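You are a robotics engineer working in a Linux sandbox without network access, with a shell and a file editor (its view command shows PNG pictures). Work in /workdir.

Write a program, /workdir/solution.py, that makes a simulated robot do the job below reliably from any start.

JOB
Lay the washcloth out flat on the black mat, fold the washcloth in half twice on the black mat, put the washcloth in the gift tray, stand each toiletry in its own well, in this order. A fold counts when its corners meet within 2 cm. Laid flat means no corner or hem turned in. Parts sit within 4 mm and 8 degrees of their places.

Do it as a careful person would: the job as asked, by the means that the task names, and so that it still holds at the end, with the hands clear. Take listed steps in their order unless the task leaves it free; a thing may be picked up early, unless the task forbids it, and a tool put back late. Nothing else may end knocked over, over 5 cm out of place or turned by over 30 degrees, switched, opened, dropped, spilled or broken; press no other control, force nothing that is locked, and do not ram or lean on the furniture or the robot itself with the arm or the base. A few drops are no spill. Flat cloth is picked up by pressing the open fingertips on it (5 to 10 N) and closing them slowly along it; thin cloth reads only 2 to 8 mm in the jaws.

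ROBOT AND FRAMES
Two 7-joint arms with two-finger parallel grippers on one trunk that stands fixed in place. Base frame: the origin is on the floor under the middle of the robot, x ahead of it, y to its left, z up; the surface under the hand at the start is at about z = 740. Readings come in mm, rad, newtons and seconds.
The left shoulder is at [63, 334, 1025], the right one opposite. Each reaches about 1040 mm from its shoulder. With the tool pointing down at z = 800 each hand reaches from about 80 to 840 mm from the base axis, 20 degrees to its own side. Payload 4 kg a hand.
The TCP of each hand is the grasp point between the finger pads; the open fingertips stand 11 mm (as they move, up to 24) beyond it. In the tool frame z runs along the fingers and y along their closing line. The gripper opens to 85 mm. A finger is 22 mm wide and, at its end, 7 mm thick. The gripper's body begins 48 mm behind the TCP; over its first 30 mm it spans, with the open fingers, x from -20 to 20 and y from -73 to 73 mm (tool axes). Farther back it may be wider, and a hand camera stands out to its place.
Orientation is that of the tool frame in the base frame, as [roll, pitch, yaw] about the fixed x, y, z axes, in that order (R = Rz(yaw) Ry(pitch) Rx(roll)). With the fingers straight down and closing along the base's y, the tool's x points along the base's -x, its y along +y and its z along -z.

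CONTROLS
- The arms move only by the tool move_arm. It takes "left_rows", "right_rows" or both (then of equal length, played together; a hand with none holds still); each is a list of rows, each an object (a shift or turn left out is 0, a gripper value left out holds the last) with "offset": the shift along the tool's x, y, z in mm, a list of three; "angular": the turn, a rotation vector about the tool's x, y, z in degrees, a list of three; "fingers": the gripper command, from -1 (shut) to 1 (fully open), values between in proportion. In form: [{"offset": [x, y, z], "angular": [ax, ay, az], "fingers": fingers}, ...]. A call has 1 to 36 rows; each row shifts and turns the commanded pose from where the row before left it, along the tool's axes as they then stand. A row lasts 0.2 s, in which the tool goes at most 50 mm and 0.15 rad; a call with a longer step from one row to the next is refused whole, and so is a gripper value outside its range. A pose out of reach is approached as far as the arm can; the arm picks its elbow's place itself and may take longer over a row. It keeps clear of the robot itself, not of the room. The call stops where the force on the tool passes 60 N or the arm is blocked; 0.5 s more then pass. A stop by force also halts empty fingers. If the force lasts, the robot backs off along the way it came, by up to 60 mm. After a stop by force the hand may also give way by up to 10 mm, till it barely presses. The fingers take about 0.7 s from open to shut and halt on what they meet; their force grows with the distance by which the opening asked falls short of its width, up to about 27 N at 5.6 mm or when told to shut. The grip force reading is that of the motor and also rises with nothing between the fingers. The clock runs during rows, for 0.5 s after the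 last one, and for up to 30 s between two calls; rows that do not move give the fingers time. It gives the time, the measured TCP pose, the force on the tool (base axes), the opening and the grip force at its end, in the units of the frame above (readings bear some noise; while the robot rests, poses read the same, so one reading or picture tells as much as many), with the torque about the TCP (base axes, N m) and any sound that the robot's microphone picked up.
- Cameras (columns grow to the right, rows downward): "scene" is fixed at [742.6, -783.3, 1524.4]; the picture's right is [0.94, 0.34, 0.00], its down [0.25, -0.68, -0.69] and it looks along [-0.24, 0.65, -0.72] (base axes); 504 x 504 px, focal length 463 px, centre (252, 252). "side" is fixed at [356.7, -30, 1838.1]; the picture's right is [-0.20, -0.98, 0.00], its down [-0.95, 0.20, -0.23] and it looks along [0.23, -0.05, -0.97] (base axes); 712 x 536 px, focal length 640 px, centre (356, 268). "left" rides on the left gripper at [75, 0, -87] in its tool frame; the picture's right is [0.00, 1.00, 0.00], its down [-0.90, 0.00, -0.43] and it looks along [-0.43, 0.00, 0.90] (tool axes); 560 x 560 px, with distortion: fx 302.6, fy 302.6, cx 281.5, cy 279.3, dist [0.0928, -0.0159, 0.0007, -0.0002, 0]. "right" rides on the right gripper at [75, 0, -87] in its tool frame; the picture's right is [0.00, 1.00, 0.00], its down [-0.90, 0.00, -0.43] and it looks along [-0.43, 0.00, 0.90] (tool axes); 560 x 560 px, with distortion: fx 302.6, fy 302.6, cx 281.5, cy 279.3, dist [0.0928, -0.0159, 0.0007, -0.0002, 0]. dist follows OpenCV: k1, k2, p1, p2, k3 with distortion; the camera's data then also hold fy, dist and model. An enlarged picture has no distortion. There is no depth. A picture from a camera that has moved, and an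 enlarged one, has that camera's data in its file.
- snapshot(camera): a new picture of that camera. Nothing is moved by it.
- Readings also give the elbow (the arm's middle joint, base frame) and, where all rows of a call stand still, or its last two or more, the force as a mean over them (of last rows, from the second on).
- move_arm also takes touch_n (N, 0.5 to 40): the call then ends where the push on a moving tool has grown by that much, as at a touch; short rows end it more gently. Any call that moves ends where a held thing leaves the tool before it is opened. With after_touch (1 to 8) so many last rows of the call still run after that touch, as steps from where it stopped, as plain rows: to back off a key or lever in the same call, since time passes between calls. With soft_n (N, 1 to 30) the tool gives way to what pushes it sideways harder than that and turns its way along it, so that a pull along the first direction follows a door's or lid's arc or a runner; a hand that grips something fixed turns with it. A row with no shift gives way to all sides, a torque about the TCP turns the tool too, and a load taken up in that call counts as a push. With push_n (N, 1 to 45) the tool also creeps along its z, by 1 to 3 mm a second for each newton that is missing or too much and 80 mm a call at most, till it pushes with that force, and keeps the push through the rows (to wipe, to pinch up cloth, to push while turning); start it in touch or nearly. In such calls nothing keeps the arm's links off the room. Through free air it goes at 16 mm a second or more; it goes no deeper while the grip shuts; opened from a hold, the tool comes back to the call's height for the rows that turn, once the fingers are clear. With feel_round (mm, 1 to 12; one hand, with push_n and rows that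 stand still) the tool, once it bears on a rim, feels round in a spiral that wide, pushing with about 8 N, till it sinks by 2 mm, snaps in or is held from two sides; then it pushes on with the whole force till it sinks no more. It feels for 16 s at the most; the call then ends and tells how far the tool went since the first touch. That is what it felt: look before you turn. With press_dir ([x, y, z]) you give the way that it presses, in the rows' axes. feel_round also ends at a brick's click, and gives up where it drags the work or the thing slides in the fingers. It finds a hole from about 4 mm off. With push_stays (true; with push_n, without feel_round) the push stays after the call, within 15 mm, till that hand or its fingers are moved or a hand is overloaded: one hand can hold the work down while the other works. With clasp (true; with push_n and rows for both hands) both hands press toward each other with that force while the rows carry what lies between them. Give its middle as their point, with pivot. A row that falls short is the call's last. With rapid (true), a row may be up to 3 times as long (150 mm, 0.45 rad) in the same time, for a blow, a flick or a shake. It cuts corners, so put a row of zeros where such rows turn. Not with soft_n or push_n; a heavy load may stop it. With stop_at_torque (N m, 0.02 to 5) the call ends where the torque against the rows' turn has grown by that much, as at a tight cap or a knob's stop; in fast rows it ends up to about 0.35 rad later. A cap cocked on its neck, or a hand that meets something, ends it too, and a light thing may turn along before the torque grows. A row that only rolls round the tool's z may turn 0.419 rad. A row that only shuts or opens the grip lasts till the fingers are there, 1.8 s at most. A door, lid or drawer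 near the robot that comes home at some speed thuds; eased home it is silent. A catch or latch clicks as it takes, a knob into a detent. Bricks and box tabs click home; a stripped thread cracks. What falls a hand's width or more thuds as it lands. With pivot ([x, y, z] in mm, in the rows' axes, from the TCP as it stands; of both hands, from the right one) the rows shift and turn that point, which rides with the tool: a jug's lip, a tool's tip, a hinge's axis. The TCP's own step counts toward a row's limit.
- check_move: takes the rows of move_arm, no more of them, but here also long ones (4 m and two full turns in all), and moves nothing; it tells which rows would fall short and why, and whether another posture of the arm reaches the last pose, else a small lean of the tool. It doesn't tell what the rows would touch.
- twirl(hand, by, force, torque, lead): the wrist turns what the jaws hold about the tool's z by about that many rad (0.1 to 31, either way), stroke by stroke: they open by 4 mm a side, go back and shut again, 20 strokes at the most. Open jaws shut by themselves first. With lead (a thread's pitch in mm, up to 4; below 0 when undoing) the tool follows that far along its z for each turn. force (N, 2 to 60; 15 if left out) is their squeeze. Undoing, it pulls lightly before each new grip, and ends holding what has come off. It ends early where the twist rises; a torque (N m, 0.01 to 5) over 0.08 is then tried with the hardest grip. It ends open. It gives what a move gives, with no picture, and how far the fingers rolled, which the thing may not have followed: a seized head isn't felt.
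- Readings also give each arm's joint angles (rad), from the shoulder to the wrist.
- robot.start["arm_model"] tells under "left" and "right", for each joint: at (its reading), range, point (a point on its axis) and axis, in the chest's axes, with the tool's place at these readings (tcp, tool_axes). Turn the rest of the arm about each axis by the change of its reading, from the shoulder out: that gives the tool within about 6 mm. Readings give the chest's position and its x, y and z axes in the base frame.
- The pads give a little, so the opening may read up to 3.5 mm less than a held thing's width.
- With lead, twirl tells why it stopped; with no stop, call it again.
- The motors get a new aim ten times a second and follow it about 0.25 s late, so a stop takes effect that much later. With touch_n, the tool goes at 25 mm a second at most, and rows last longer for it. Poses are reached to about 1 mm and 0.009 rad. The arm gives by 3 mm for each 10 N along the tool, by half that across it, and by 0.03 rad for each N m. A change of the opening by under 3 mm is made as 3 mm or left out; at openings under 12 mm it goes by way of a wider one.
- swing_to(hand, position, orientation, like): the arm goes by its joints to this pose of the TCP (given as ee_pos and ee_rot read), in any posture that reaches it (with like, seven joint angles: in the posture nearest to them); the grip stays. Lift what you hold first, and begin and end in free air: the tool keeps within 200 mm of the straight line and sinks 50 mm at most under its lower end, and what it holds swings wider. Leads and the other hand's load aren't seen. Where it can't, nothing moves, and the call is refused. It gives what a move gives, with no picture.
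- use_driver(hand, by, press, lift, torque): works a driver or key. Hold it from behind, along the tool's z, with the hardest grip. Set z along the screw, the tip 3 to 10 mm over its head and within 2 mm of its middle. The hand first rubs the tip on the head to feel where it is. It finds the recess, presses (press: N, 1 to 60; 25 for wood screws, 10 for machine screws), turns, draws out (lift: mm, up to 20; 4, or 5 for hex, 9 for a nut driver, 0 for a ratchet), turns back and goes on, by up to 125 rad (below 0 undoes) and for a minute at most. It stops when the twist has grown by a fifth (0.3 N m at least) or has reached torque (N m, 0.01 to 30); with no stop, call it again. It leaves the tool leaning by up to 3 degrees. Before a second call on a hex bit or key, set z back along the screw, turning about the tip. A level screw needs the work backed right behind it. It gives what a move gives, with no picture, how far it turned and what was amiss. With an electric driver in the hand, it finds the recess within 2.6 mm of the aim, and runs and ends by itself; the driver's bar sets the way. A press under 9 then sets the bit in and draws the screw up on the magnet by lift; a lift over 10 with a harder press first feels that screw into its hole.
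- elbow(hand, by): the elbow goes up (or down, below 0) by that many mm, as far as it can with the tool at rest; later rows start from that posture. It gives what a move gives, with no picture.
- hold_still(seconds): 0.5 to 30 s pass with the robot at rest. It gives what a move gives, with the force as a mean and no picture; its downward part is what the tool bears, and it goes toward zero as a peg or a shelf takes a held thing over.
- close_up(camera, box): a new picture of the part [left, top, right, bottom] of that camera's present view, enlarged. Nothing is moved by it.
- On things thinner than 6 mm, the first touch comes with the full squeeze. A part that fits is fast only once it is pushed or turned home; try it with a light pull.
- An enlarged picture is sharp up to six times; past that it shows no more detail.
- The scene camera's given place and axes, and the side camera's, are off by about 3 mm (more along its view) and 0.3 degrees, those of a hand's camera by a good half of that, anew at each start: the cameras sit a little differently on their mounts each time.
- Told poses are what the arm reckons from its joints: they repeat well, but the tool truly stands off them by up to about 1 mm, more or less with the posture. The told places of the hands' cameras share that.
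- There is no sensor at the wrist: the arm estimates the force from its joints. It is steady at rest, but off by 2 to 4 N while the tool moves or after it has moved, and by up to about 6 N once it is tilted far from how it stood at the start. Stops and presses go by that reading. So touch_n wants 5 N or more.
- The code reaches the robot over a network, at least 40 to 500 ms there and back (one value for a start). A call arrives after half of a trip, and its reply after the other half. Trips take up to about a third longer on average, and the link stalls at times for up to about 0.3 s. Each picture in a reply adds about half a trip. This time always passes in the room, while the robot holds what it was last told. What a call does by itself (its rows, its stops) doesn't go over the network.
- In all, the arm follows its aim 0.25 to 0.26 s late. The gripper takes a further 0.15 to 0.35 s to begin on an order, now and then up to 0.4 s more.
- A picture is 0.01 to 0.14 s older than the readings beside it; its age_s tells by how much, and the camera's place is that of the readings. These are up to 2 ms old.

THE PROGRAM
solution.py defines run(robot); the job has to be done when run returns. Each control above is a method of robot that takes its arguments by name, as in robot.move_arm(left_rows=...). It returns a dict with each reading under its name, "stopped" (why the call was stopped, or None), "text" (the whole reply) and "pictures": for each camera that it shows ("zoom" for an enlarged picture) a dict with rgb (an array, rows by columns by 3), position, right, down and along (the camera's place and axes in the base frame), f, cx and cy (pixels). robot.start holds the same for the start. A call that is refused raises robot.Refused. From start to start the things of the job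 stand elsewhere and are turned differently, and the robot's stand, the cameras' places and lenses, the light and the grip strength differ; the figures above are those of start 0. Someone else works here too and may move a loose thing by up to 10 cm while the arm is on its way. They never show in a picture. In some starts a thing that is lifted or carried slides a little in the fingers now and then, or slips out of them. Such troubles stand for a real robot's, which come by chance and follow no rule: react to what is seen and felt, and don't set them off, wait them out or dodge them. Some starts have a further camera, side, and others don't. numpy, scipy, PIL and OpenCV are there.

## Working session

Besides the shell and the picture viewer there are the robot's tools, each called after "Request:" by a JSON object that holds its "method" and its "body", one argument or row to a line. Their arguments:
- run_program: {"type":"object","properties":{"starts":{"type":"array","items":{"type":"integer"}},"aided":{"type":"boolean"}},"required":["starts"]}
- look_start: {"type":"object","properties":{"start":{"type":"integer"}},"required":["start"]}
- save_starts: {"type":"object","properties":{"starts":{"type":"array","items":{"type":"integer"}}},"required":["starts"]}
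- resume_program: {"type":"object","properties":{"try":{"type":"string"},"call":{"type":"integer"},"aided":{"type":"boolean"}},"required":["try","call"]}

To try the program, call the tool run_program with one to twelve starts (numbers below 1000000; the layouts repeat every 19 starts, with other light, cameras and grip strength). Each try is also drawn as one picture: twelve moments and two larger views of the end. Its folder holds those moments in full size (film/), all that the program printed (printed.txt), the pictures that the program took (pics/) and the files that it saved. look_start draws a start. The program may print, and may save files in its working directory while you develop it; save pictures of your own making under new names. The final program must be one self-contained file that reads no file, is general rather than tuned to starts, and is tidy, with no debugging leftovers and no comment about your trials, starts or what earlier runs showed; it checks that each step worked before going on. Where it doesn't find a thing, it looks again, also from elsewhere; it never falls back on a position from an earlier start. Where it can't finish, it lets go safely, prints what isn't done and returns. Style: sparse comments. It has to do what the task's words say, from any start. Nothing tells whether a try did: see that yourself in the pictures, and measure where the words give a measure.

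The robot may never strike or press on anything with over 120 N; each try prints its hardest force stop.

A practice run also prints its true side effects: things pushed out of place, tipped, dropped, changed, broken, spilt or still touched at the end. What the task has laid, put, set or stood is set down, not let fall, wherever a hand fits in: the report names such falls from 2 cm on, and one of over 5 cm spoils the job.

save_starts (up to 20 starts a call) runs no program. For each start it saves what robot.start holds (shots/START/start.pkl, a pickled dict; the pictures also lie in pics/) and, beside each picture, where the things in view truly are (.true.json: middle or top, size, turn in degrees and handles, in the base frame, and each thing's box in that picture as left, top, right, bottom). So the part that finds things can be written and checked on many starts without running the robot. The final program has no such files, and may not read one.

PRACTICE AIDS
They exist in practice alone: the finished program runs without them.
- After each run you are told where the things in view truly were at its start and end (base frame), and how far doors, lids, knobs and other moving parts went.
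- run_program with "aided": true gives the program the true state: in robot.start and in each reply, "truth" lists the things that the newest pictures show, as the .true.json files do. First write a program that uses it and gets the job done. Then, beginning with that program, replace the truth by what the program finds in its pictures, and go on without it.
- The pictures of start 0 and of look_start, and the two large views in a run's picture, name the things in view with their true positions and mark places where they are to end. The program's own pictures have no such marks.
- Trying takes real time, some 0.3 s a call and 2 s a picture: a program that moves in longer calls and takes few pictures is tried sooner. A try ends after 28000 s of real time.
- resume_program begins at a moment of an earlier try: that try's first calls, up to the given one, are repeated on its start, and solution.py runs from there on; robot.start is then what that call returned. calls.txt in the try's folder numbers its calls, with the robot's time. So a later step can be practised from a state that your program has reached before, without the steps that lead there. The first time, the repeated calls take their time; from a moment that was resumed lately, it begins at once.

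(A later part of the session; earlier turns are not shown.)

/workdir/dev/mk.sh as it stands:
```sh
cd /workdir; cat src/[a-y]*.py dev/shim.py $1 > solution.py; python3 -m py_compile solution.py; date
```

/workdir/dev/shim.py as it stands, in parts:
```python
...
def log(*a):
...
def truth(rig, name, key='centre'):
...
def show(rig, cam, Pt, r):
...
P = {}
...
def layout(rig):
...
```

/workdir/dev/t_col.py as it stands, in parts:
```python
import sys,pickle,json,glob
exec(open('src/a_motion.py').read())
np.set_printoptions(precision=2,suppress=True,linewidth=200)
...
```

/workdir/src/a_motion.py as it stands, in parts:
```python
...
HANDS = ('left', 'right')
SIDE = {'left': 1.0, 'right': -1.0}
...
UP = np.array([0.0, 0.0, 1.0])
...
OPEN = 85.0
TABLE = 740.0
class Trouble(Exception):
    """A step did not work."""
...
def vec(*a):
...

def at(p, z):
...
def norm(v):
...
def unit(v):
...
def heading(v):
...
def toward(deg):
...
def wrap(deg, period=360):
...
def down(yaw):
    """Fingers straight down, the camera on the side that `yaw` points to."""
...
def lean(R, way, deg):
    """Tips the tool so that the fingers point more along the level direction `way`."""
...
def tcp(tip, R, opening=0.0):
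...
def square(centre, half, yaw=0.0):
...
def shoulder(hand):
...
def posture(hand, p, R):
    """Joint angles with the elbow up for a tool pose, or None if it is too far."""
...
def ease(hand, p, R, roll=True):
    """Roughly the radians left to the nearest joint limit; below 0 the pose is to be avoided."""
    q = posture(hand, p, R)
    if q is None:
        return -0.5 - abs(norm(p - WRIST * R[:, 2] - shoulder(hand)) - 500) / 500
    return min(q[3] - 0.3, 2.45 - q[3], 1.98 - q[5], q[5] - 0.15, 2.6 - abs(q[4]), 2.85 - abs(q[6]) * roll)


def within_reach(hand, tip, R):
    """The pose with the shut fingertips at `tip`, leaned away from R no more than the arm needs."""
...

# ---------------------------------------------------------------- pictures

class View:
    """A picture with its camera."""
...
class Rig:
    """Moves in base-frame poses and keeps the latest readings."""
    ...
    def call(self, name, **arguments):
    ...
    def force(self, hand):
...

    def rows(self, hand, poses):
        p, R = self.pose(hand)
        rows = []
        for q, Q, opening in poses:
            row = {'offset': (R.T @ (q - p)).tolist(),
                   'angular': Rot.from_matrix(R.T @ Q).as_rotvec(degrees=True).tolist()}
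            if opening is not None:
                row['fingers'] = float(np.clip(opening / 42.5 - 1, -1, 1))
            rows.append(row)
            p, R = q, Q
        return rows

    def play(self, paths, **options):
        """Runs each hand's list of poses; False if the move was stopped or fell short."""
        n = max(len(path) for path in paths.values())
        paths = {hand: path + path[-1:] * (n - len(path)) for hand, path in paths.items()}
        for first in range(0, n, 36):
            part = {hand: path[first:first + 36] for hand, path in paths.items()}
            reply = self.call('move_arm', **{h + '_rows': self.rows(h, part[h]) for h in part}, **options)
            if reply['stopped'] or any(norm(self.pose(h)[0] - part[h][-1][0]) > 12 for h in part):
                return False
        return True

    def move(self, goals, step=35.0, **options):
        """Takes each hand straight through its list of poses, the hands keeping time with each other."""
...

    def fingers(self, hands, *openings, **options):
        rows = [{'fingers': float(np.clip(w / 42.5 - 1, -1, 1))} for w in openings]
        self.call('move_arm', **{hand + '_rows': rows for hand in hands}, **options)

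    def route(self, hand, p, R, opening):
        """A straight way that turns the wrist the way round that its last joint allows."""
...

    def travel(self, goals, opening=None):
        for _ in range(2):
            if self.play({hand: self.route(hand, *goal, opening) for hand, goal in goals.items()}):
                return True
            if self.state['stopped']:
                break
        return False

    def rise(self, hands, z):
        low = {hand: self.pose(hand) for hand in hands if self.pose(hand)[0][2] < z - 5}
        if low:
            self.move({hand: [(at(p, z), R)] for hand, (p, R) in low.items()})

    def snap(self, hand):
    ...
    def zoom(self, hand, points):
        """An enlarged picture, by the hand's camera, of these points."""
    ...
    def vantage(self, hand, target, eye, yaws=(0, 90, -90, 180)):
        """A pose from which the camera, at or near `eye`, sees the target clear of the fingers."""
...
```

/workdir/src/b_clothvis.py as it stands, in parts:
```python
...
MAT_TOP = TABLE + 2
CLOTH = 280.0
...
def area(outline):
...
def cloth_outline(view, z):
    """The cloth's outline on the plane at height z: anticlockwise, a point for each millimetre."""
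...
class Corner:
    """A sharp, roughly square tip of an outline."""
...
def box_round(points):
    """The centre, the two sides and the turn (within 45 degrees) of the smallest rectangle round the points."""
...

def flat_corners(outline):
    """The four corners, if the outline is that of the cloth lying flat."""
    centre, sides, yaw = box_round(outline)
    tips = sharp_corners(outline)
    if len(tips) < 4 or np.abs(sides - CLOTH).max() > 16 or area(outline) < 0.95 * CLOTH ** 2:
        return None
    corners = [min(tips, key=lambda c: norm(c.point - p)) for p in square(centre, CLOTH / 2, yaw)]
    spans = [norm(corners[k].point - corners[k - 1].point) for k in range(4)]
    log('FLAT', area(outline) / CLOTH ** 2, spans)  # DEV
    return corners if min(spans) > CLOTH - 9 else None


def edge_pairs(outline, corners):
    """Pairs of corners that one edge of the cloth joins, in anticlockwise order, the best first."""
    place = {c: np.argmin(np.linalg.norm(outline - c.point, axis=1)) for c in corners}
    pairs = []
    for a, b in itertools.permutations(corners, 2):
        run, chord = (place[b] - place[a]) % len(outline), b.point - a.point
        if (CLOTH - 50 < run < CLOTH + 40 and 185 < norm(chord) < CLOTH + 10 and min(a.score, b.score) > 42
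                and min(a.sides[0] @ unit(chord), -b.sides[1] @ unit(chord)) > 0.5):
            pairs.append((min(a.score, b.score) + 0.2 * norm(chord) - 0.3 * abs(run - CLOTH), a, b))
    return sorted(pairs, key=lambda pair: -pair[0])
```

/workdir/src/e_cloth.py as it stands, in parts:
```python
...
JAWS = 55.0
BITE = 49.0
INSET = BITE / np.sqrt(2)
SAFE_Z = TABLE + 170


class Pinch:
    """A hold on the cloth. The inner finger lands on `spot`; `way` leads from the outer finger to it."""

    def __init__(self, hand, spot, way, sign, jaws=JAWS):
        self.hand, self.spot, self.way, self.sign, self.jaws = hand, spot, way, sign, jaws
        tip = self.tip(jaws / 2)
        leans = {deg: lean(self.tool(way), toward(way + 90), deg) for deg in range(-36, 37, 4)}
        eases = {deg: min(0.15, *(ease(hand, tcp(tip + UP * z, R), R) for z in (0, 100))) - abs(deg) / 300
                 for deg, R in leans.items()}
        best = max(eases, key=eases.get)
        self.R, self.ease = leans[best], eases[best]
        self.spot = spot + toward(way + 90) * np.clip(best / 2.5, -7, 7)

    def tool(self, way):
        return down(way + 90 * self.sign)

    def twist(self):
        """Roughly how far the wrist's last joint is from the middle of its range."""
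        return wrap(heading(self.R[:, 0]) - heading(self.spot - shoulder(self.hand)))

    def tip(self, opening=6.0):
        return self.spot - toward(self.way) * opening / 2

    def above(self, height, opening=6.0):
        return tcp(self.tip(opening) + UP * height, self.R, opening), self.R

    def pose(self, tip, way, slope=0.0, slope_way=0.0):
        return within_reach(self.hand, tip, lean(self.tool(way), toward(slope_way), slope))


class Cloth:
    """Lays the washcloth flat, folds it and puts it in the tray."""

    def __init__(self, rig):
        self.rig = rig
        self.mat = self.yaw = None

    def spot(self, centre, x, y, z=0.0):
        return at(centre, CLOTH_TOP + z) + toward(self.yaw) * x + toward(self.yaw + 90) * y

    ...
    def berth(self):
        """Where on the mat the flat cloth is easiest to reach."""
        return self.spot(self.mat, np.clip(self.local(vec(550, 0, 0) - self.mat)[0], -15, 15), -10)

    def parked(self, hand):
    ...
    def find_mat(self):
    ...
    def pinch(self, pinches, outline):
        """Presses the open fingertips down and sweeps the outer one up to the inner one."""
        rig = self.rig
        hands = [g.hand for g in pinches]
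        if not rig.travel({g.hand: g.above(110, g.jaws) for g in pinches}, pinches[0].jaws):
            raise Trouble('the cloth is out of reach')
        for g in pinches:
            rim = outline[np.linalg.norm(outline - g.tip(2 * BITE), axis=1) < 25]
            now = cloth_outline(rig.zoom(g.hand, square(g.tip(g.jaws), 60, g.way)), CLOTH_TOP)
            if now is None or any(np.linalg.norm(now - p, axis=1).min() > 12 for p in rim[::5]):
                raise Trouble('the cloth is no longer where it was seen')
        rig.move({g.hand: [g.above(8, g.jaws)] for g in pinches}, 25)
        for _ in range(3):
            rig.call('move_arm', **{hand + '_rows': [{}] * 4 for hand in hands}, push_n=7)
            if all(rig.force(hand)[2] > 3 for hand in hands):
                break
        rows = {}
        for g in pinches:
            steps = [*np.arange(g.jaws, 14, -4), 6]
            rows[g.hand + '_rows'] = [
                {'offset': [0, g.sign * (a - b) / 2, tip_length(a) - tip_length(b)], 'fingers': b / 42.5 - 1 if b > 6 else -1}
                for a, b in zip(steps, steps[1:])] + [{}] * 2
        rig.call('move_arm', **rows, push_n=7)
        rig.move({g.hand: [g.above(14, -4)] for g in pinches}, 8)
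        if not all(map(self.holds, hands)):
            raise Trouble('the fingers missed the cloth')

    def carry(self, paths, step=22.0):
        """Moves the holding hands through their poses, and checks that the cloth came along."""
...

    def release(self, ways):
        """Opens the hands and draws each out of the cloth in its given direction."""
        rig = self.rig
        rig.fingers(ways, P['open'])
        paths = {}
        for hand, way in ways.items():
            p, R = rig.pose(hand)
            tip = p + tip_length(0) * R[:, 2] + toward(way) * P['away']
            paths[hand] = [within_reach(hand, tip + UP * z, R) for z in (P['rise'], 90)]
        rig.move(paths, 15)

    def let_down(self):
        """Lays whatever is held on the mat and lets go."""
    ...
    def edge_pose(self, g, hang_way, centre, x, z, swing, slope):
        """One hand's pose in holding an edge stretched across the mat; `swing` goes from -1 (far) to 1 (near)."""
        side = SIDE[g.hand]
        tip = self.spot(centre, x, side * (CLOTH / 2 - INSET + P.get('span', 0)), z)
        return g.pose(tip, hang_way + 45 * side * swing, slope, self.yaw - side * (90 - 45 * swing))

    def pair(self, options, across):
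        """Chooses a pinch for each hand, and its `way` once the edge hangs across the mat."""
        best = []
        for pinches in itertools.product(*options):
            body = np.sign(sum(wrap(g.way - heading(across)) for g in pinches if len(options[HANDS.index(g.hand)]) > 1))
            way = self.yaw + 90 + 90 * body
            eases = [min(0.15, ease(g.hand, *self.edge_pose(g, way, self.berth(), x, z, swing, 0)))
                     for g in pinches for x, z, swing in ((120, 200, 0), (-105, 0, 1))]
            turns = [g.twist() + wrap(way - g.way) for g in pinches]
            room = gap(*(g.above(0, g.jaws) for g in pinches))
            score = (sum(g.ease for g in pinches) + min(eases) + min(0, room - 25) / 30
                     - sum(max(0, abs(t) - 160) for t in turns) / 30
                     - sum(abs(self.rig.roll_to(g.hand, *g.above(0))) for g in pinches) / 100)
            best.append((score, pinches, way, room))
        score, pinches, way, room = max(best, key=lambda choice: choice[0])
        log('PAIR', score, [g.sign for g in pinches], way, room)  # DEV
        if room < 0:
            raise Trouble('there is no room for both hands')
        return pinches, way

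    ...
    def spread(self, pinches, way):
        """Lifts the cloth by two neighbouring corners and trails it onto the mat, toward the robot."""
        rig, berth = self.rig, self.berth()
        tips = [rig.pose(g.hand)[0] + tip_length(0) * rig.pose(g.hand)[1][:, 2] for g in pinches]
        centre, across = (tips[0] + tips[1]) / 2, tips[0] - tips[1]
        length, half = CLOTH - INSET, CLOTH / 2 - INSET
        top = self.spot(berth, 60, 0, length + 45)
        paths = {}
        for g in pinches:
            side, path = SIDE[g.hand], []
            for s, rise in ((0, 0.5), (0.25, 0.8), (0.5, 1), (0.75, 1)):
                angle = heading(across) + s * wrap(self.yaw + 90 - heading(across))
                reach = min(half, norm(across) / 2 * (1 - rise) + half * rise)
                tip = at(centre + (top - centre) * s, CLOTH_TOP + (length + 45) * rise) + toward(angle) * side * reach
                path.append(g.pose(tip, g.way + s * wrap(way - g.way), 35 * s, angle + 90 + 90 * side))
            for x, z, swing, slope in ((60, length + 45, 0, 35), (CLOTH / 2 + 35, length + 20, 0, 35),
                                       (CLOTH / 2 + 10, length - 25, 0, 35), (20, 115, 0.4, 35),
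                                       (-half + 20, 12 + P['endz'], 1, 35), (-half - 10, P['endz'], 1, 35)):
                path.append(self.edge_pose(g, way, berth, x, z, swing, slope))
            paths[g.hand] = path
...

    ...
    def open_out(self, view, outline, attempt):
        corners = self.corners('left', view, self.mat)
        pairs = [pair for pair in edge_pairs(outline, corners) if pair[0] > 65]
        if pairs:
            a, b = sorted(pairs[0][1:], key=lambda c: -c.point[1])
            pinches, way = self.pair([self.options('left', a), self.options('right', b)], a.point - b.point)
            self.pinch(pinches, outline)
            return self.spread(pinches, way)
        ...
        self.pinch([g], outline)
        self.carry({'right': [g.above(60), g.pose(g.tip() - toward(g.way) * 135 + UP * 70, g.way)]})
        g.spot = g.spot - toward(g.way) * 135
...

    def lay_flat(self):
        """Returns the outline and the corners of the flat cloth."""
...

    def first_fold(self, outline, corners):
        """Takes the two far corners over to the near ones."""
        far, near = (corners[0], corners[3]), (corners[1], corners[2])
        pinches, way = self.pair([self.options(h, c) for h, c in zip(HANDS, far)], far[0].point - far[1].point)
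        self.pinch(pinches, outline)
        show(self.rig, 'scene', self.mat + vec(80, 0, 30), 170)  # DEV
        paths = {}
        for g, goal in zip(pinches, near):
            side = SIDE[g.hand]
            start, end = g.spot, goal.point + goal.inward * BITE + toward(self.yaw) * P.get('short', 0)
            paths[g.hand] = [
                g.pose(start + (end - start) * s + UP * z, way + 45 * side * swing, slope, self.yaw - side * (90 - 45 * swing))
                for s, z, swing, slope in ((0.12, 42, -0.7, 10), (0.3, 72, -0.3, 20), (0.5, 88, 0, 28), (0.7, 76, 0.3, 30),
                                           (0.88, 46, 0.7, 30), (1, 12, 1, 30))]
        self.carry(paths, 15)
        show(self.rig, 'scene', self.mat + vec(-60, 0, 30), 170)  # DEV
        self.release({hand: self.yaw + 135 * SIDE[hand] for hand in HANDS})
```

```bash
cd /workdir; python3 - <<'E'
s=open('src/a_motion.py').read()
s=s.replace("1.98 - q[5], q[5] - 0.15, 2.6 - abs(q[4]), 2.85 - abs(q[6]) * roll)","1.98 - q[5], q[5] * np.cos(q[4]) - 0.3, 2.7 - abs(q[6]) * roll)")
i=s.index('    def rows(self'); j=s.index('    def play(')
s=s[:i]+s[j:]
s=s.replace("self.rows(h, part[h])","rows_of(self.pose(h), part[h])")
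s=s.replace('''

# ---------------------------------------------------------------- pictures''','''

def rows_of(start, poses):
    """The rows for move_arm that lead from a pose through further ones."""
    p, R = start
    rows = []
    for q, Q, opening in poses:
        row = {'offset': (R.T @ (q - p)).tolist(), 'angular': Rot.from_matrix(R.T @ Q).as_rotvec(degrees=True).tolist()}
        if opening is not None:
            row['fingers'] = float(np.clip(2 * opening / OPEN - 1, -1, 1))
        rows.append(row)
        p, R = q, Q
    return rows


# ---------------------------------------------------------------- pictures''')
s=s.replace('''    def fingers(self, hands, *openings, **options):
        rows = [{'fingers': float(np.clip(w / 42.5 - 1, -1, 1))} for w in openings]
        self.call('move_arm', **{hand + '_rows': rows for hand in hands}, **options)
''','''    def fingers(self, hands, opening):
        self.call('move_arm', **{hand + '_rows': [{'fingers': 2 * opening / OPEN - 1}] for hand in hands})
''')
i=s.index('    def travel('); j=s.index('    def rise(')
s=s[:i]+'''    def swing(self, hand, p, R):
        """Goes by the joints, which also brings a cramped arm back to its usual posture."""
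        like = posture(hand, p, R)
        try:
            return like is not None and not self.call(
                'swing_to', hand=hand, position=p.tolist(), like=like.tolist(),
                orientation=Rot.from_matrix(R).as_euler('xyz').tolist())['stopped']
        except self.robot.Refused:
            log('swing refused')  # DEV
            return False

    def travel(self, goals, opening=None):
        """Takes hands through free air to their poses."""
        for _ in range(2):
            if self.play({hand: self.route(hand, *goal, opening) for hand, goal in goals.items()}):
                break
            if self.state['stopped']:
                return False
        for hand, (p, R) in goals.items():
            cramped = self.state[hand + '_joint angles'][5] < 0 or norm(self.pose(hand)[0] - p) > 12
            if cramped and opening and min(p[2], self.pose(hand)[0][2]) > TABLE + 160:
                self.swing(hand, p, R)
        return all(norm(self.pose(hand)[0] - p) < 12 for hand, (p, R) in goals.items())

'''+s[j:]
open('src/a_motion.py','w').write(s)

s=open('src/e_cloth.py').read()
i=s.index('class Pinch'); j=s.index('class Cloth')
s=s[:i]+'''class Pinch:
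    """A hold on the cloth. The inner finger lands on `spot`, and `way` leads from the outer finger to it."""

    def __init__(self, hand, spot, way, sign, jaws=JAWS, layers=1):
        self.hand, self.way, self.sign, self.jaws, self.layers = hand, way, sign, jaws, layers
        self.step = P.get('steps', (0, 2, 8, 0, 20))[layers]
        self.spot = at(spot, MAT_TOP + self.step + 1)
        leans = {deg: lean(self.tool(way), toward(way + 90), deg) for deg in range(-36, 37, 4)}
        eases = {}
        for deg, self.R in leans.items():
            eases[deg] = min(0.1, ease(hand, *self.above(0)), ease(hand, *self.above(90, jaws))) - abs(deg) / 300
        best = max(eases, key=eases.get)
        self.R, self.ease = leans[best], eases[best]
        self.spot += toward(way + 90) * np.clip(best / 2.5, -7, 7)

    def tool(self, way):
        return down(way + 90 * self.sign)

    def twist(self):
        """Roughly how far the wrist's last joint is from the middle of its range."""
        return wrap(heading(self.R[:, 0]) - heading(self.spot - shoulder(self.hand)))

    def above(self, height, opening=None):
        """The pose, raised by `height`, with the inner fingertip on the cloth and the outer one on the mat."""
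        opening = 6.0 * self.layers if opening is None else opening
        R = lean(self.R, toward(self.way), min(P.get('maxtilt', 20), 57 * self.step / (opening + 7)))
        back = self.sign * R[:, 1] * opening / 2 if self.layers else 0
        return tcp(self.spot + UP * height - back, R, opening), R

    def closing(self):
        openings = np.arange(self.jaws - 4, max(14, 5 * self.layers), -4)
        poses = [(*self.above(0, w), w) for w in openings] + [(*self.above(0, openings[-1] - 8), 0)] * 3
        return rows_of(self.above(0, self.jaws), poses)

    def pose(self, tip, way, slope=0.0, slope_way=0.0):
        return within_reach(self.hand, tip, lean(self.tool(way), toward(slope_way), slope))


'''+s[j:]
i=s.index("        if not rig.travel({g.hand: g.above(110"); j=s.index("        if not all(map(self.holds, hands))")
s=s[:i]+'''        if not rig.travel({g.hand: g.above(90, g.jaws) for g in pinches}, pinches[0].jaws):
            raise Trouble('the cloth is out of reach')
        for g in pinches:
            outer = g.spot - toward(g.way) * g.jaws * (0.9 if g.layers else 0.4)
            rim = outline[np.linalg.norm((outline - outer)[:, :2], axis=1) < 20]
            now = cloth_outline(rig.zoom(g.hand, square(outer, 60, g.way)), outline[0, 2])
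            if now is None or any(np.linalg.norm(now - p, axis=1).min() > 15 for p in rim[::5]):
                raise Trouble('the cloth is no longer where it was seen')
        rig.move({g.hand: [g.above(8, g.jaws)] for g in pinches}, 25)
        for _ in range(3):
            rig.call('move_arm', **{hand + '_rows': [{}] * 4 for hand in hands}, push_n=7)
            if all(rig.force(hand)[2] > 3 for hand in hands):
                break
        rig.call('move_arm', **{g.hand + '_rows': g.closing() for g in pinches}, push_n=7)
        rig.move({g.hand: [g.above(16)] for g in pinches}, 8)
'''+s[j:]
s=s.replace("g.pose(g.tip() - toward","g.pose(g.spot - toward")
s=s.replace("side * (CLOTH / 2 - INSET + P.get('span', 0))","side * SPAN / 2").replace("SAFE_Z = TABLE","SPAN = CLOTH - 46\nSAFE_Z = TABLE")
s=s.replace("(-half + 20, 12 + P['endz'], 1, 35), (-half - 10, P['endz'], 1, 35)","(-half + 28, 22, 1, 35), (-half, 10, 1, 35)")
s=s.replace("-15, 15), -10)","-5, 12), -12)")
s=s.replace("abs(t) - 160","abs(t) - 130")
s=s.replace("def release(self, ways):","def release(self, ways, opening=30.0, away=60.0):").replace("P['open']","opening").replace("P['away']","away").replace("(P['rise'], 90)","(2, 90)")
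s=s.replace('''        pairs = [pair for pair in edge_pairs(outline, corners) if pair[0] > 65]
        if pairs:
            a, b = sorted(pairs[0][1:], key=lambda c: -c.point[1])
''','''        pairs = edge_pairs(outline, corners)
        if pairs:
            best = max(pairs, key=lambda pair: pair[0] + 20 * abs(unit(pair[2].point - pair[1].point)[1] + 0.2))
            a, b = sorted(best[1:], key=lambda c: -c.point[1])
''')
i=s.index('    def first_fold')
s=s[:i]+'''    def first_fold(self, outline, corners):
        """Takes the two far corners over to the near ones."""
        centre, sides, yaw = box_round(outline)
        ahead, left = toward(yaw), toward(yaw + 90)
        far = corners[0], corners[3]
        near = (corners[1].point + corners[2].point) / 2
        if P['fold'] == 'bis':
            options, full = [self.options(h, c) for h, c in zip(HANDS, far)], 1
        else:
            options, full = [[Pinch(h, c.point - ahead * BITE - left * SIDE[h] * 25, yaw + 180, sign) for sign in (1, -1)]
                             for h, c in zip(HANDS, far)], 0
        pinches, _ = self.pair(options, left)
        self.pinch(pinches, outline)
        paths = {}
        for g in pinches:
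            side = SIDE[g.hand]
            start = g.spot
            end = start + ahead * ((near - start) @ ahead + P['inset'])
            wider = left * side * (SPAN / 2 - abs((start - centre) @ left) if full else 3)
            paths[g.hand] = [
                g.pose(start + (end - start) * s + UP * z + wider * min(1, 3 * s), yaw + 180 + 45 * side * swing * full,
                       slope * (1 if full else swing), yaw - full * side * (90 - 45 * swing))
                for s, z, swing, slope in ((0.12, 42, -0.7, 12), (0.3, 72, -0.3, 25), (0.5, 85, 0, 35), (0.7, 74, 0.3, 35),
                                           (0.88, 48, 0.7, 35), (1, 16, 1, 35))]
        self.carry(paths, 15)
        show(self.rig, 'scene', self.mat + vec(-60, 0, 30), 170)  # DEV
        self.release({hand: yaw + 180 - 45 * SIDE[hand] * full for hand in HANDS})

    def second_fold(self, outline):
        """Takes the right end of the doubled cloth over to its left end."""
        centre, sides, yaw = box_round(outline)
        left = toward(yaw + 90)
        bite = P['jaws2'] - 7
        spot = centre - left * (sides[1] / 2 - bite) + toward(yaw) * P['x2']
        g = max((Pinch('left', spot, yaw + 90, sign, P['jaws2'], 2) for sign in (1, -1)), key=lambda g: g.ease - abs(g.twist()) / 3000)
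        self.pinch([g], outline)
        span = left * (sides[1] - 2 * bite + P['over2'])
        path = [g.pose(g.spot + span * s + UP * z, yaw + 90, slope, yaw - 90)
                for s, z, slope in ((0.12, 38, -20), (0.3, 62, -10), (0.5, 74, 0), (0.7, 68, 15), (0.88, 48, 28), (1, 22, 35))]
        self.carry({'left': path[:2]}, 15)
        show(self.rig, 'scene', centre + vec(0, 0, 30), 130)  # DEV
        self.carry({'left': path[2:]}, 15)
        show(self.rig, 'scene', centre + vec(0, 60, 30), 110)  # DEV
        self.release({'left': yaw + 90}, 40, 75)
'''
open('src/e_cloth.py','w').write(s)

s=open('src/b_clothvis.py').read()
i=s.index('def flat_corners'); j=s.index('def edge_pairs')
s=s[:i]+'''def flat_corners(outline):
    """The four corners, from the far left one anticlockwise, if the outline is that of the cloth lying flat."""
    centre, sides, yaw = box_round(outline)
    if np.abs(sides - CLOTH).max() > 18:
        return None
    tips = [int(np.argmax(outline @ toward(yaw + a))) for a in (45, 135, 225, 315)]
    points = outline[tips]
    spans = np.linalg.norm(points - np.roll(points, 1, 0), axis=1)
    diagonals = np.linalg.norm(points[:2] - points[2:], axis=1) / np.sqrt(2)
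    log('FLAT', area(outline) / CLOTH ** 2, spans, diagonals)  # DEV
    if area(outline) < 0.96 * CLOTH ** 2 or spans.min() < CLOTH - 20 or diagonals.min() < CLOTH - 11:
        return None
    corners = [Corner(outline, tip) for tip in tips]
    for corner, point in zip(corners, points):
        corner.inward = unit(centre - point)
        corner.point = point - corner.inward * 1.5
    return corners


'''+s[j:]
open('src/b_clothvis.py','w').write(s)
E
cat >> dev/shim.py <<'E'
def result(rig, tag, view=None):
    t = truth(rig, 'washcloth')
    if view is not None: cv2.imwrite('view_%s.jpg' % tag, view.rgb[..., ::-1])
    if not t: return
    C = corners(rig); D = np.linalg.norm((C[:, None] - C)[..., :2], axis=2); D3 = np.linalg.norm(C[:, None] - C, axis=2)
    s = ''
    if tag.startswith('f1'):
        for i in np.argsort(-C[:, 1])[[0, 3]]:
            j = np.argsort(D[i])[1]; a, b = (i, j) if C[i, 2] > C[j, 2] else (j, i); s += ' %d-%d%s' % (a, b, (C[a] - C[b]).astype(int).tolist())
    else:
        o = np.argsort(C[:, 2]); s = 'maxxy %d max3 %d ' % (D.max(), D3.max()) + str((C[o] - C[o[0]]).astype(int)[1:].tolist())
    log('RESULT', tag, '#%d' % _N[0], s.replace(', ', ','), 'open', t['lies_open'], 'top', int(t['top_z']), t['centre'], '' if view is None else box_round(cloth_outline(view, 752)))
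E
cat > dev/e8.py <<'E'
def run(robot):
    rig = Rig(robot); L = layout(rig); cl = Cloth(rig)
    T = np.array(truth(rig, 'gift tray')['centre'])
    k = [7, 10, 11, 12, 13, 16, 17, 18].index(L)
    P.update((dict(fold='bis', inset=36), dict(fold='perp', inset=46))[k % 2])
    P.update(jaws2=(60, 75)[k // 2 % 2], x2=(-10, -25)[k // 4], over2=5)
    log('PARAM', str(P))
    try:
        cl.find_mat()
        outline, cs = cl.lay_flat(); log('RESULT flat #%d' % _N[0], truth(rig, 'washcloth')['lies_open'], box_round(outline)[0] - cl.mat, box_round(outline)[2])
        cl.first_fold(outline, cs)
        view = cl.view('left'); result(rig, 'f1', view)
        cl.second_fold(cloth_outline(view, 752))
        view = cl.view('left'); result(rig, 'f2', view)
    except Trouble as t:
        log('TROUBLE', t); cl.let_down()
    rig.travel({'left': cl.parked('left')})
    for tg, eye in ((T + vec(-50, -150, 0), vec(-30, 0, 440)), (T + vec(170, -150, 0), vec(-60, 0, 440)), (T + vec(94, 0, 18), vec(-40, 0, 200))):
        rig.travel({'right': rig.vantage('right', tg, tg + eye, (0,))}, 85); rig.snap('right')
    log('TRUTH', str([t for t in rig.state['truth']]))
E
sh dev/mk.sh dev/e8.py
```

```text
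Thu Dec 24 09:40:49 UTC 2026
```

Request:
{"method": "run_program", "body": {
  "starts": [7,10,11,12,13,16,17,18],
  "aided": true
}}

```text
start 7: the program ran to its end; ended at 166 s after 88 calls; force stops 0; side effects: none; picture: runs/010_start7/film.png
truly, at the start (base frame, mm): washcloth middle [492.0, 203.0, 764.0], its own corners [[474.0, 266.0, 748.0], [444.0, 172.0, 745.0], [570.0, 77.0, 745.0], [499.0, 285.0, 745.0]], 32% lying open; black mat top [451.0, 230.0, 742.0], turned -90.0 degrees; gift tray top [386.0, -90.0, 746.0], turned -90.0 degrees; toner bottle middle [282.0, -262.0, 785.0], turned 91.0 degrees; cream jar middle [346.0, -250.0, 760.0], turned -7.0 degrees; soap carton middle [670.0, -317.0, 765.0], turned 141.0 degrees; serum bottle middle [448.0, -238.0, 778.0], turned 36.0 degrees; balm stick middle [492.0, -302.0, 771.0], turned -54.0 degrees; gold grid middle [546.0, -405.0, 744.0], turned -87.0 degrees; gift tray middle [426.0, -90.0, 758.0], turned -90.0 degrees; purple colour pan middle [396.0, -420.0, 744.0], turned -103.0 degrees; cream colour pan middle [436.0, -485.0, 744.0], turned -81.0 degrees; pink colour pan middle [316.0, -420.0, 744.0], turned -96.0 degrees; blue colour pan middle [376.0, -485.0, 744.0], turned -103.0 degrees; palette lid middle [581.0, -620.0, 839.0], turned to 112.0 degrees (shut 0.0, open 112.0); brown colour pan middle [316.0, -485.0, 744.0], turned -93.0 degrees
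truly, at the end (base frame, mm): washcloth middle [377.0, 287.0, 754.0], its own corners [[324.0, 351.0, 746.0], [308.0, 333.0, 762.0], [307.0, 351.0, 756.0], [304.0, 352.0, 746.0]], 27% lying open; black mat top [451.0, 230.0, 742.0], turned -90.0 degrees; gift tray top [386.0, -90.0, 746.0], turned -90.0 degrees; toner bottle middle [282.0, -262.0, 785.0], turned 91.0 degrees; cream jar middle [346.0, -250.0, 760.0], turned -7.0 degrees; soap carton middle [670.0, -317.0, 765.0], turned 141.0 degrees; serum bottle middle [448.0, -238.0, 778.0], turned 36.0 degrees; balm stick middle [492.0, -302.0, 771.0], turned -54.0 degrees; gift tray middle [426.0, -90.0, 758.0], turned -90.0 degrees; gold grid middle [546.0, -405.0, 744.0], turned -87.0 degrees; purple colour pan middle [396.0, -420.0, 744.0], turned -103.0 degrees; pink colour pan middle [316.0, -420.0, 744.0], turned -96.0 degrees; leaflet middle [794.0, 164.0, 873.0], turned -86.0 degrees; cream colour pan middle [436.0, -485.0, 744.0], turned -81.0 degrees; blue colour pan middle [376.0, -485.0, 744.0], turned -103.0 degrees; brown colour pan middle [316.0, -485.0, 744.0], turned -93.0 degrees
truly, parts that move: palette lid turns from 0 (shut) to 112 (open) degrees: 112 at the start, 112 to 112 on the way, 112 at the end

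start 10: the program ran to its end; ended at 173 s after 91 calls; force stops 0; side effects: none; picture: runs/010_start10/film.png
truly, at the start (base frame, mm): washcloth middle [477.0, 183.0, 764.0], its own corners [[496.0, 253.0, 747.0], [422.0, 189.0, 745.0], [458.0, 44.0, 745.0], [544.0, 243.0, 745.0]], 32% lying open; black mat top [451.0, 180.0, 742.0], turned -90.0 degrees; gift tray top [386.0, -140.0, 746.0], turned -90.0 degrees; toner bottle middle [619.0, -208.0, 785.0], turned -123.0 degrees; cream jar middle [518.0, -318.0, 760.0], turned -49.0 degrees; soap carton middle [367.0, -320.0, 765.0], turned -112.0 degrees; serum bottle middle [439.0, -338.0, 778.0], turned 18.0 degrees; balm stick middle [410.0, -405.0, 771.0], turned 147.0 degrees; leaflet middle [769.0, 58.0, 873.0], turned -102.0 degrees; gold grid middle [546.0, -455.0, 744.0], turned -87.0 degrees; purple colour pan middle [396.0, -470.0, 744.0], turned -103.0 degrees; gift tray middle [426.0, -140.0, 758.0], turned -90.0 degrees; cream colour pan middle [436.0, -535.0, 744.0], turned -81.0 degrees; pink colour pan middle [316.0, -470.0, 744.0], turned -96.0 degrees; blue colour pan middle [376.0, -535.0, 744.0], turned -103.0 degrees; palette lid middle [581.0, -670.0, 839.0], turned to 112.0 degrees (shut 0.0, open 112.0)
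truly, at the end (base frame, mm): washcloth middle [455.0, 165.0, 745.0], its own corners [[318.0, 297.0, 746.0], [318.0, 39.0, 759.0], [585.0, 24.0, 745.0], [589.0, 301.0, 747.0]], 98% lying open; black mat top [451.0, 180.0, 742.0], turned -90.0 degrees; gift tray top [386.0, -140.0, 746.0], turned -90.0 degrees; toner bottle middle [619.0, -208.0, 785.0], turned -123.0 degrees; cream jar middle [518.0, -318.0, 760.0], turned -49.0 degrees; soap carton middle [367.0, -320.0, 765.0], turned -112.0 degrees; serum bottle middle [439.0, -338.0, 778.0], turned 18.0 degrees; balm stick middle [410.0, -405.0, 771.0], turned 147.0 degrees; gift tray middle [426.0, -140.0, 758.0], turned -90.0 degrees; gold grid middle [546.0, -455.0, 744.0], turned -87.0 degrees; leaflet middle [769.0, 58.0, 873.0], turned -102.0 degrees; purple colour pan middle [396.0, -470.0, 744.0], turned -103.0 degrees; pink colour pan middle [316.0, -470.0, 744.0], turned -96.0 degrees; cream colour pan middle [436.0, -535.0, 744.0], turned -81.0 degrees; blue colour pan middle [376.0, -535.0, 744.0], turned -103.0 degrees; brown colour pan middle [316.0, -535.0, 744.0], turned -93.0 degrees
truly, parts that move: palette lid turns from 0 (shut) to 112 (open) degrees: 112 at the start, 112 to 112 on the way, 112 at the end

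start 11: the program ran to its end; ended at 134 s after 68 calls; force stops 0; side effects: none; picture: runs/010_start11/film.png
truly, at the start (base frame, mm): washcloth middle [546.0, 161.0, 765.0], its own corners [[563.0, 232.0, 748.0], [495.0, 165.0, 745.0], [532.0, 24.0, 745.0], [614.0, 220.0, 746.0]], 31% lying open; black mat top [551.0, 180.0, 742.0], turned -90.0 degrees; gift tray top [486.0, -140.0, 746.0], turned -90.0 degrees; toner bottle middle [668.0, -350.0, 785.0], turned -41.0 degrees; cream jar middle [537.0, -410.0, 760.0], turned 15.0 degrees; soap carton middle [795.0, -312.0, 765.0], turned -154.0 degrees; serum bottle middle [507.0, -302.0, 778.0], turned -76.0 degrees; balm stick middle [579.0, -328.0, 771.0], turned -25.0 degrees; gift tray middle [526.0, -140.0, 758.0], turned -90.0 degrees; purple colour pan middle [496.0, -470.0, 744.0], turned -103.0 degrees; pink colour pan middle [416.0, -470.0, 744.0], turned -96.0 degrees; blue colour pan middle [476.0, -535.0, 744.0], turned -103.0 degrees; gold grid middle [646.0, -455.0, 744.0], turned -87.0 degrees; brown colour pan middle [416.0, -535.0, 744.0], turned -93.0 degrees; cream colour pan middle [536.0, -535.0, 744.0], turned -81.0 degrees
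truly, at the end (base frame, mm): washcloth middle [453.0, 253.0, 758.0], its own corners [[425.0, 318.0, 760.0], [431.0, 319.0, 773.0], [386.0, 294.0, 783.0], [379.0, 300.0, 745.0]], 23% lying open; black mat top [551.0, 180.0, 742.0], turned -90.0 degrees; gift tray top [486.0, -140.0, 746.0], turned -90.0 degrees; toner bottle middle [668.0, -350.0, 785.0], turned -41.0 degrees; cream jar middle [537.0, -410.0, 760.0], turned 15.0 degrees; soap carton middle [795.0, -312.0, 765.0], turned -154.0 degrees; serum bottle middle [507.0, -302.0, 778.0], turned -76.0 degrees; balm stick middle [579.0, -328.0, 771.0], turned -25.0 degrees; gift tray middle [526.0, -140.0, 758.0], turned -90.0 degrees; leaflet middle [861.0, -3.0, 873.0], turned -98.0 degrees; gold grid middle [646.0, -455.0, 744.0], turned -87.0 degrees; pink colour pan middle [416.0, -470.0, 744.0], turned -96.0 degrees

start 12: the program ran to its end; ended at 132 s after 71 calls; force stops 0; side effects: none; picture: runs/010_start12/film.png
truly, at the start (base frame, mm): washcloth middle [496.0, 231.0, 766.0], its own corners [[491.0, 296.0, 749.0], [452.0, 204.0, 745.0], [568.0, 100.0, 745.0], [510.0, 297.0, 745.0]], 30% lying open; gift tray top [436.0, -90.0, 746.0], turned -90.0 degrees; toner bottle middle [654.0, -234.0, 785.0], turned -76.0 degrees; cream jar middle [342.0, -345.0, 760.0], turned 162.0 degrees; soap carton middle [365.0, -278.0, 765.0], turned 175.0 degrees; serum bottle middle [483.0, -346.0, 778.0], turned -171.0 degrees; balm stick middle [704.0, -277.0, 771.0], turned -173.0 degrees; purple colour pan middle [446.0, -420.0, 744.0], turned -103.0 degrees; pink colour pan middle [366.0, -420.0, 744.0], turned -96.0 degrees; gold grid middle [596.0, -405.0,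 744.0], turned -87.0 degrees; cream colour pan middle [486.0, -485.0, 744.0], turned -81.0 degrees; blue colour pan middle [426.0, -485.0, 744.0], turned -103.0 degrees; gift tray middle [476.0, -90.0, 758.0], turned -90.0 degrees; brown colour pan middle [366.0, -485.0, 744.0], turned -93.0 degrees; palette lid middle [631.0, -620.0, 839.0], turned to 112.0 degrees (shut 0.0, open 112.0); leaflet middle [810.0, 90.0, 873.0], turned -103.0 degrees
truly, at the end (base frame, mm): washcloth middle [421.0, 293.0, 755.0], its own corners [[340.0, 341.0, 750.0], [346.0, 358.0, 757.0], [347.0, 334.0, 762.0], [350.0, 343.0, 745.0]], 27% lying open; black mat top [501.0, 230.0, 742.0], turned -90.0 degrees; gift tray top [436.0, -90.0, 746.0], turned -90.0 degrees; toner bottle middle [654.0, -234.0, 785.0], turned -76.0 degrees; cream jar middle [342.0, -345.0, 760.0], turned 162.0 degrees; soap carton middle [365.0, -278.0, 765.0], turned 175.0 degrees; serum bottle middle [483.0, -346.0, 778.0], turned -171.0 degrees; balm stick middle [704.0, -277.0, 771.0], turned -173.0 degrees; gift tray middle [476.0, -90.0, 758.0], turned -90.0 degrees; gold grid middle [596.0, -405.0, 744.0], turned -87.0 degrees; purple colour pan middle [446.0, -420.0, 744.0], turned -103.0 degrees; leaflet middle [810.0, 90.0, 873.0], turned -103.0 degrees; pink colour pan middle [366.0, -420.0, 744.0], turned -96.0 degrees; cream colour pan middle [486.0, -485.0, 744.0], turned -81.0 degrees; blue colour pan middle [426.0, -485.0, 744.0], turned -103.0 degrees; brown colour pan middle [366.0, -485.0, 744.0], turned -93.0 degrees
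truly, parts that move: palette lid turns from 0 (shut) to 112 (open) degrees: 112 at the start, 112 to 112 on the way, 112 at the end

start 13: the program ran to its end; ended at 113 s after 71 calls; force stops 0; side effects: none; picture: runs/010_start13/film.png
truly, at the start (base frame, mm): washcloth middle [527.0, 84.0, 765.0], its own corners [[548.0, 150.0, 749.0], [473.0, 90.0, 745.0], [506.0, -52.0, 745.0], [588.0, 137.0, 745.0]], 30% lying open; black mat top [551.0, 80.0, 742.0], turned -90.0 degrees; gift tray top [486.0, -240.0, 746.0], turned -90.0 degrees; toner bottle middle [720.0, -391.0, 785.0], turned 165.0 degrees; cream jar middle [406.0, -381.0, 760.0], turned 0.0 degrees; soap carton middle [536.0, -396.0, 765.0], turned 154.0 degrees; serum bottle middle [395.0, -460.0, 778.0], turned 139.0 degrees; balm stick middle [667.0, -398.0, 771.0], turned -68.0 degrees; purple colour pan middle [496.0, -570.0, 744.0], turned -103.0 degrees; gift tray middle [526.0, -240.0, 758.0], turned -90.0 degrees; pink colour pan middle [416.0, -570.0, 744.0], turned -96.0 degrees; gold grid middle [646.0, -555.0, 744.0], turned -87.0 degrees; cream colour pan middle [536.0, -635.0, 744.0], turned -81.0 degrees; blue colour pan middle [476.0, -635.0, 744.0], turned -103.0 degrees; brown colour pan middle [416.0, -635.0, 744.0], turned -93.0 degrees; palette lid middle [681.0, -770.0, 839.0], turned to 112.0 degrees (shut 0.0, open 112.0)
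truly, at the end (base frame, mm): washcloth middle [428.0, 108.0, 761.0], its own corners [[385.0, 155.0, 745.0], [373.0, 204.0, 745.0], [374.0, 8.0, 745.0], [396.0, 201.0, 745.0]], 29% lying open; black mat top [551.0, 80.0, 742.0], turned -90.0 degrees; gift tray top [487.0, -243.0, 746.0], turned -89.0 degrees; toner bottle middle [720.0, -391.0, 785.0], turned 165.0 degrees; cream jar middle [406.0, -381.0, 760.0], turned 0.0 degrees; soap carton middle [536.0, -396.0, 765.0], turned 154.0 degrees; serum bottle middle [395.0, -460.0, 778.0], turned 139.0 degrees; balm stick middle [667.0, -398.0, 771.0], turned -68.0 degrees; gift tray middle [527.0, -242.0, 758.0], turned -89.0 degrees; gold grid middle [646.0, -555.0, 744.0], turned -87.0 degrees; purple colour pan middle [496.0, -570.0, 744.0], turned -103.0 degrees; leaflet middle [884.0, -21.0, 873.0], turned -92.0 degrees; pink colour pan middle [416.0, -570.0, 744.0], turned -96.0 degrees; cream colour pan middle [536.0, -635.0, 744.0], turned -81.0 degrees; blue colour pan middle [476.0, -635.0, 744.0], turned -103.0 degrees; brown colour pan middle [416.0, -635.0, 744.0], turned -93.0 degrees
truly, parts that move: palette lid turns from 0 (shut) to 112 (open) degrees: 112 at the start, 112 to 112 on the way, 112 at the end

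start 16: the program ran to its end; ended at 158 s after 89 calls; force stops 0; side effects: none; picture: runs/010_start16/film.png
truly, at the start (base frame, mm): washcloth middle [538.0, 110.0, 765.0], its own corners [[527.0, 176.0, 747.0], [492.0, 84.0, 745.0], [613.0, -20.0, 745.0], [547.0, 189.0, 745.0]], 32% lying open; gift tray top [486.0, -190.0, 746.0], turned -90.0 degrees; toner bottle middle [771.0, -260.0, 785.0], turned -130.0 degrees; cream jar middle [495.0, -401.0, 760.0], turned 81.0 degrees; soap carton middle [386.0, -418.0, 765.0], turned 99.0 degrees; serum bottle middle [394.0, -328.0, 778.0], turned -29.0 degrees; balm stick middle [495.0, -324.0, 771.0], turned -157.0 degrees; purple colour pan middle [496.0, -520.0, 744.0], turned -103.0 degrees; pink colour pan middle [416.0, -520.0, 744.0], turned -96.0 degrees; gold grid middle [646.0, -505.0, 744.0], turned -87.0 degrees; blue colour pan middle [476.0, -585.0, 744.0], turned -103.0 degrees; cream colour pan middle [536.0, -585.0, 744.0], turned -81.0 degrees; brown colour pan middle [416.0, -585.0, 744.0], turned -93.0 degrees; leaflet middle [858.0, 12.0, 873.0], turned -100.0 degrees; gift tray middle [526.0, -190.0, 758.0], turned -90.0 degrees; palette lid middle [681.0, -720.0, 839.0], turned to 112.0 degrees (shut 0.0, open 112.0)
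truly, at the end (base frame, mm): washcloth middle [550.0, 126.0, 746.0], its own corners [[427.0, 250.0, 769.0], [414.0, -5.0, 754.0], [684.0, -9.0, 745.0], [676.0, 268.0, 745.0]], 95% lying open; black mat top [551.0, 130.0, 742.0], turned -90.0 degrees; gift tray top [486.0, -190.0, 746.0], turned -90.0 degrees; toner bottle middle [771.0, -260.0, 785.0], turned -130.0 degrees; cream jar middle [495.0, -401.0, 760.0], turned 81.0 degrees; soap carton middle [386.0, -418.0, 765.0], turned 99.0 degrees; serum bottle middle [394.0, -328.0, 778.0], turned -29.0 degrees; balm stick middle [495.0, -324.0, 771.0], turned -157.0 degrees; gift tray middle [526.0, -190.0, 758.0], turned -90.0 degrees; gold grid middle [646.0, -505.0, 744.0], turned -87.0 degrees; leaflet middle [858.0, 12.0, 873.0], turned -100.0 degrees; purple colour pan middle [496.0, -520.0, 744.0], turned -103.0 degrees; pink colour pan middle [416.0, -520.0, 744.0], turned -96.0 degrees; cream colour pan middle [536.0, -585.0, 744.0], turned -81.0 degrees; blue colour pan middle [476.0, -585.0, 744.0], turned -103.0 degrees
truly, parts that move: palette lid turns from 0 (shut) to 112 (open) degrees: 112 at the start, 112 to 112 on the way, 112 at the end

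start 17: the program ran to its end; ended at 118 s after 70 calls; force stops 0; side effects: none; picture: runs/010_start17/film.png
truly, at the start (base frame, mm): washcloth middle [471.0, 199.0, 765.0], its own corners [[484.0, 272.0, 747.0], [421.0, 198.0, 745.0], [475.0, 59.0, 745.0], [526.0, 265.0, 745.0]], 30% lying open; black mat top [451.0, 180.0, 742.0], turned -90.0 degrees; gift tray top [386.0, -140.0, 746.0], turned -90.0 degrees; toner bottle middle [611.0, -224.0, 785.0], turned 88.0 degrees; cream jar middle [655.0, -354.0, 760.0], turned -11.0 degrees; soap carton middle [311.0, -393.0, 765.0], turned 78.0 degrees; serum bottle middle [584.0, -332.0, 778.0], turned -8.0 degrees; balm stick middle [323.0, -301.0, 771.0], turned -100.0 degrees; leaflet middle [750.0, 51.0, 873.0], turned -95.0 degrees; gift tray middle [426.0, -140.0, 758.0], turned -90.0 degrees; purple colour pan middle [396.0, -470.0, 744.0], turned -103.0 degrees; gold grid middle [546.0, -455.0, 744.0], turned -87.0 degrees; pink colour pan middle [316.0, -470.0, 744.0], turned -96.0 degrees; cream colour pan middle [436.0, -535.0, 744.0], turned -81.0 degrees; blue colour pan middle [376.0, -535.0, 744.0], turned -103.0 degrees; brown colour pan middle [316.0, -535.0, 744.0], turned -93.0 degrees
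truly, at the end (base frame, mm): washcloth middle [372.0, 245.0, 758.0], its own corners [[345.0, 311.0, 760.0], [351.0, 311.0, 776.0], [306.0, 285.0, 785.0], [300.0, 294.0, 745.0]], 23% lying open; black mat top [451.0, 180.0, 742.0], turned -90.0 degrees; gift tray top [386.0, -140.0, 746.0], turned -90.0 degrees; toner bottle middle [611.0, -224.0, 785.0], turned 88.0 degrees; cream jar middle [655.0, -354.0, 760.0], turned -11.0 degrees; soap carton middle [311.0, -393.0, 765.0], turned 78.0 degrees; serum bottle middle [584.0, -332.0, 778.0], turned -8.0 degrees; balm stick middle [323.0, -301.0, 771.0], turned -100.0 degrees; gift tray middle [426.0, -140.0, 758.0], turned -90.0 degrees; leaflet middle [750.0, 51.0, 873.0], turned -95.0 degrees; gold grid middle [546.0, -455.0, 744.0], turned -87.0 degrees; purple colour pan middle [396.0, -470.0, 744.0], turned -103.0 degrees; pink colour pan middle [316.0, -470.0, 744.0], turned -96.0 degrees; cream colour pan middle [436.0, -535.0, 744.0], turned -81.0 degrees; blue colour pan middle [376.0, -535.0, 744.0], turned -103.0 degrees; brown colour pan middle [316.0, -535.0, 744.0], turned -93.0 degrees

start 18: the program ran to its end; ended at 146 s after 80 calls; force stops 0; side effects: none; picture: runs/010_start18/film.png
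truly, at the start (base frame, mm): washcloth middle [534.0, 263.0, 765.0], its own corners [[516.0, 331.0, 749.0], [484.0, 236.0, 745.0], [597.0, 136.0, 745.0], [567.0, 349.0, 747.0]], 32% lying open; black mat top [551.0, 230.0, 742.0], turned -90.0 degrees; gift tray top [486.0, -90.0, 746.0], turned -90.0 degrees; toner bottle middle [786.0, -234.0, 785.0], turned -65.0 degrees; cream jar middle [815.0, -311.0, 760.0], turned -129.0 degrees; soap carton middle [636.0, -281.0, 765.0], turned 126.0 degrees; serum bottle middle [537.0, -354.0, 778.0], turned 2.0 degrees; balm stick middle [394.0, -300.0, 771.0], turned -176.0 degrees; gift tray middle [526.0, -90.0, 758.0], turned -90.0 degrees; purple colour pan middle [496.0, -420.0, 744.0], turned -103.0 degrees; pink colour pan middle [416.0, -420.0, 744.0], turned -96.0 degrees; gold grid middle [646.0, -405.0, 744.0], turned -87.0 degrees; blue colour pan middle [476.0, -485.0, 744.0], turned -103.0 degrees; cream colour pan middle [536.0, -485.0, 744.0], turned -81.0 degrees; brown colour pan middle [416.0, -485.0, 744.0], turned -93.0 degrees
truly, at the end (base frame, mm): washcloth middle [549.0, 204.0, 745.0], its own corners [[419.0, 344.0, 754.0], [406.0, 84.0, 759.0], [672.0, 58.0, 745.0], [686.0, 334.0, 751.0]], 97% lying open; black mat top [551.0, 230.0, 742.0], turned -90.0 degrees; gift tray top [486.0, -90.0, 746.0], turned -90.0 degrees; toner bottle middle [786.0, -234.0, 785.0], turned -65.0 degrees; cream jar middle [815.0, -311.0, 760.0], turned -129.0 degrees; soap carton middle [636.0, -281.0, 765.0], turned 126.0 degrees; serum bottle middle [537.0, -354.0, 778.0], turned 2.0 degrees; balm stick middle [394.0, -300.0, 771.0], turned -176.0 degrees; gift tray middle [526.0, -90.0, 758.0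], turned -90.0 degrees; purple colour pan middle [496.0, -420.0, 744.0], turned -103.0 degrees; gold grid middle [646.0, -405.0, 744.0], turned -87.0 degrees; pink colour pan middle [416.0, -420.0, 744.0], turned -96.0 degrees; cream colour pan middle [536.0, -485.0, 744.0], turned -81.0 degrees; blue colour pan middle [476.0, -485.0, 744.0], turned -103.0 degrees; brown colour pan middle [416.0, -485.0, 744.0], turned -93.0 degrees; leaflet middle [886.0, 173.0, 873.0], turned -82.0 degrees
```

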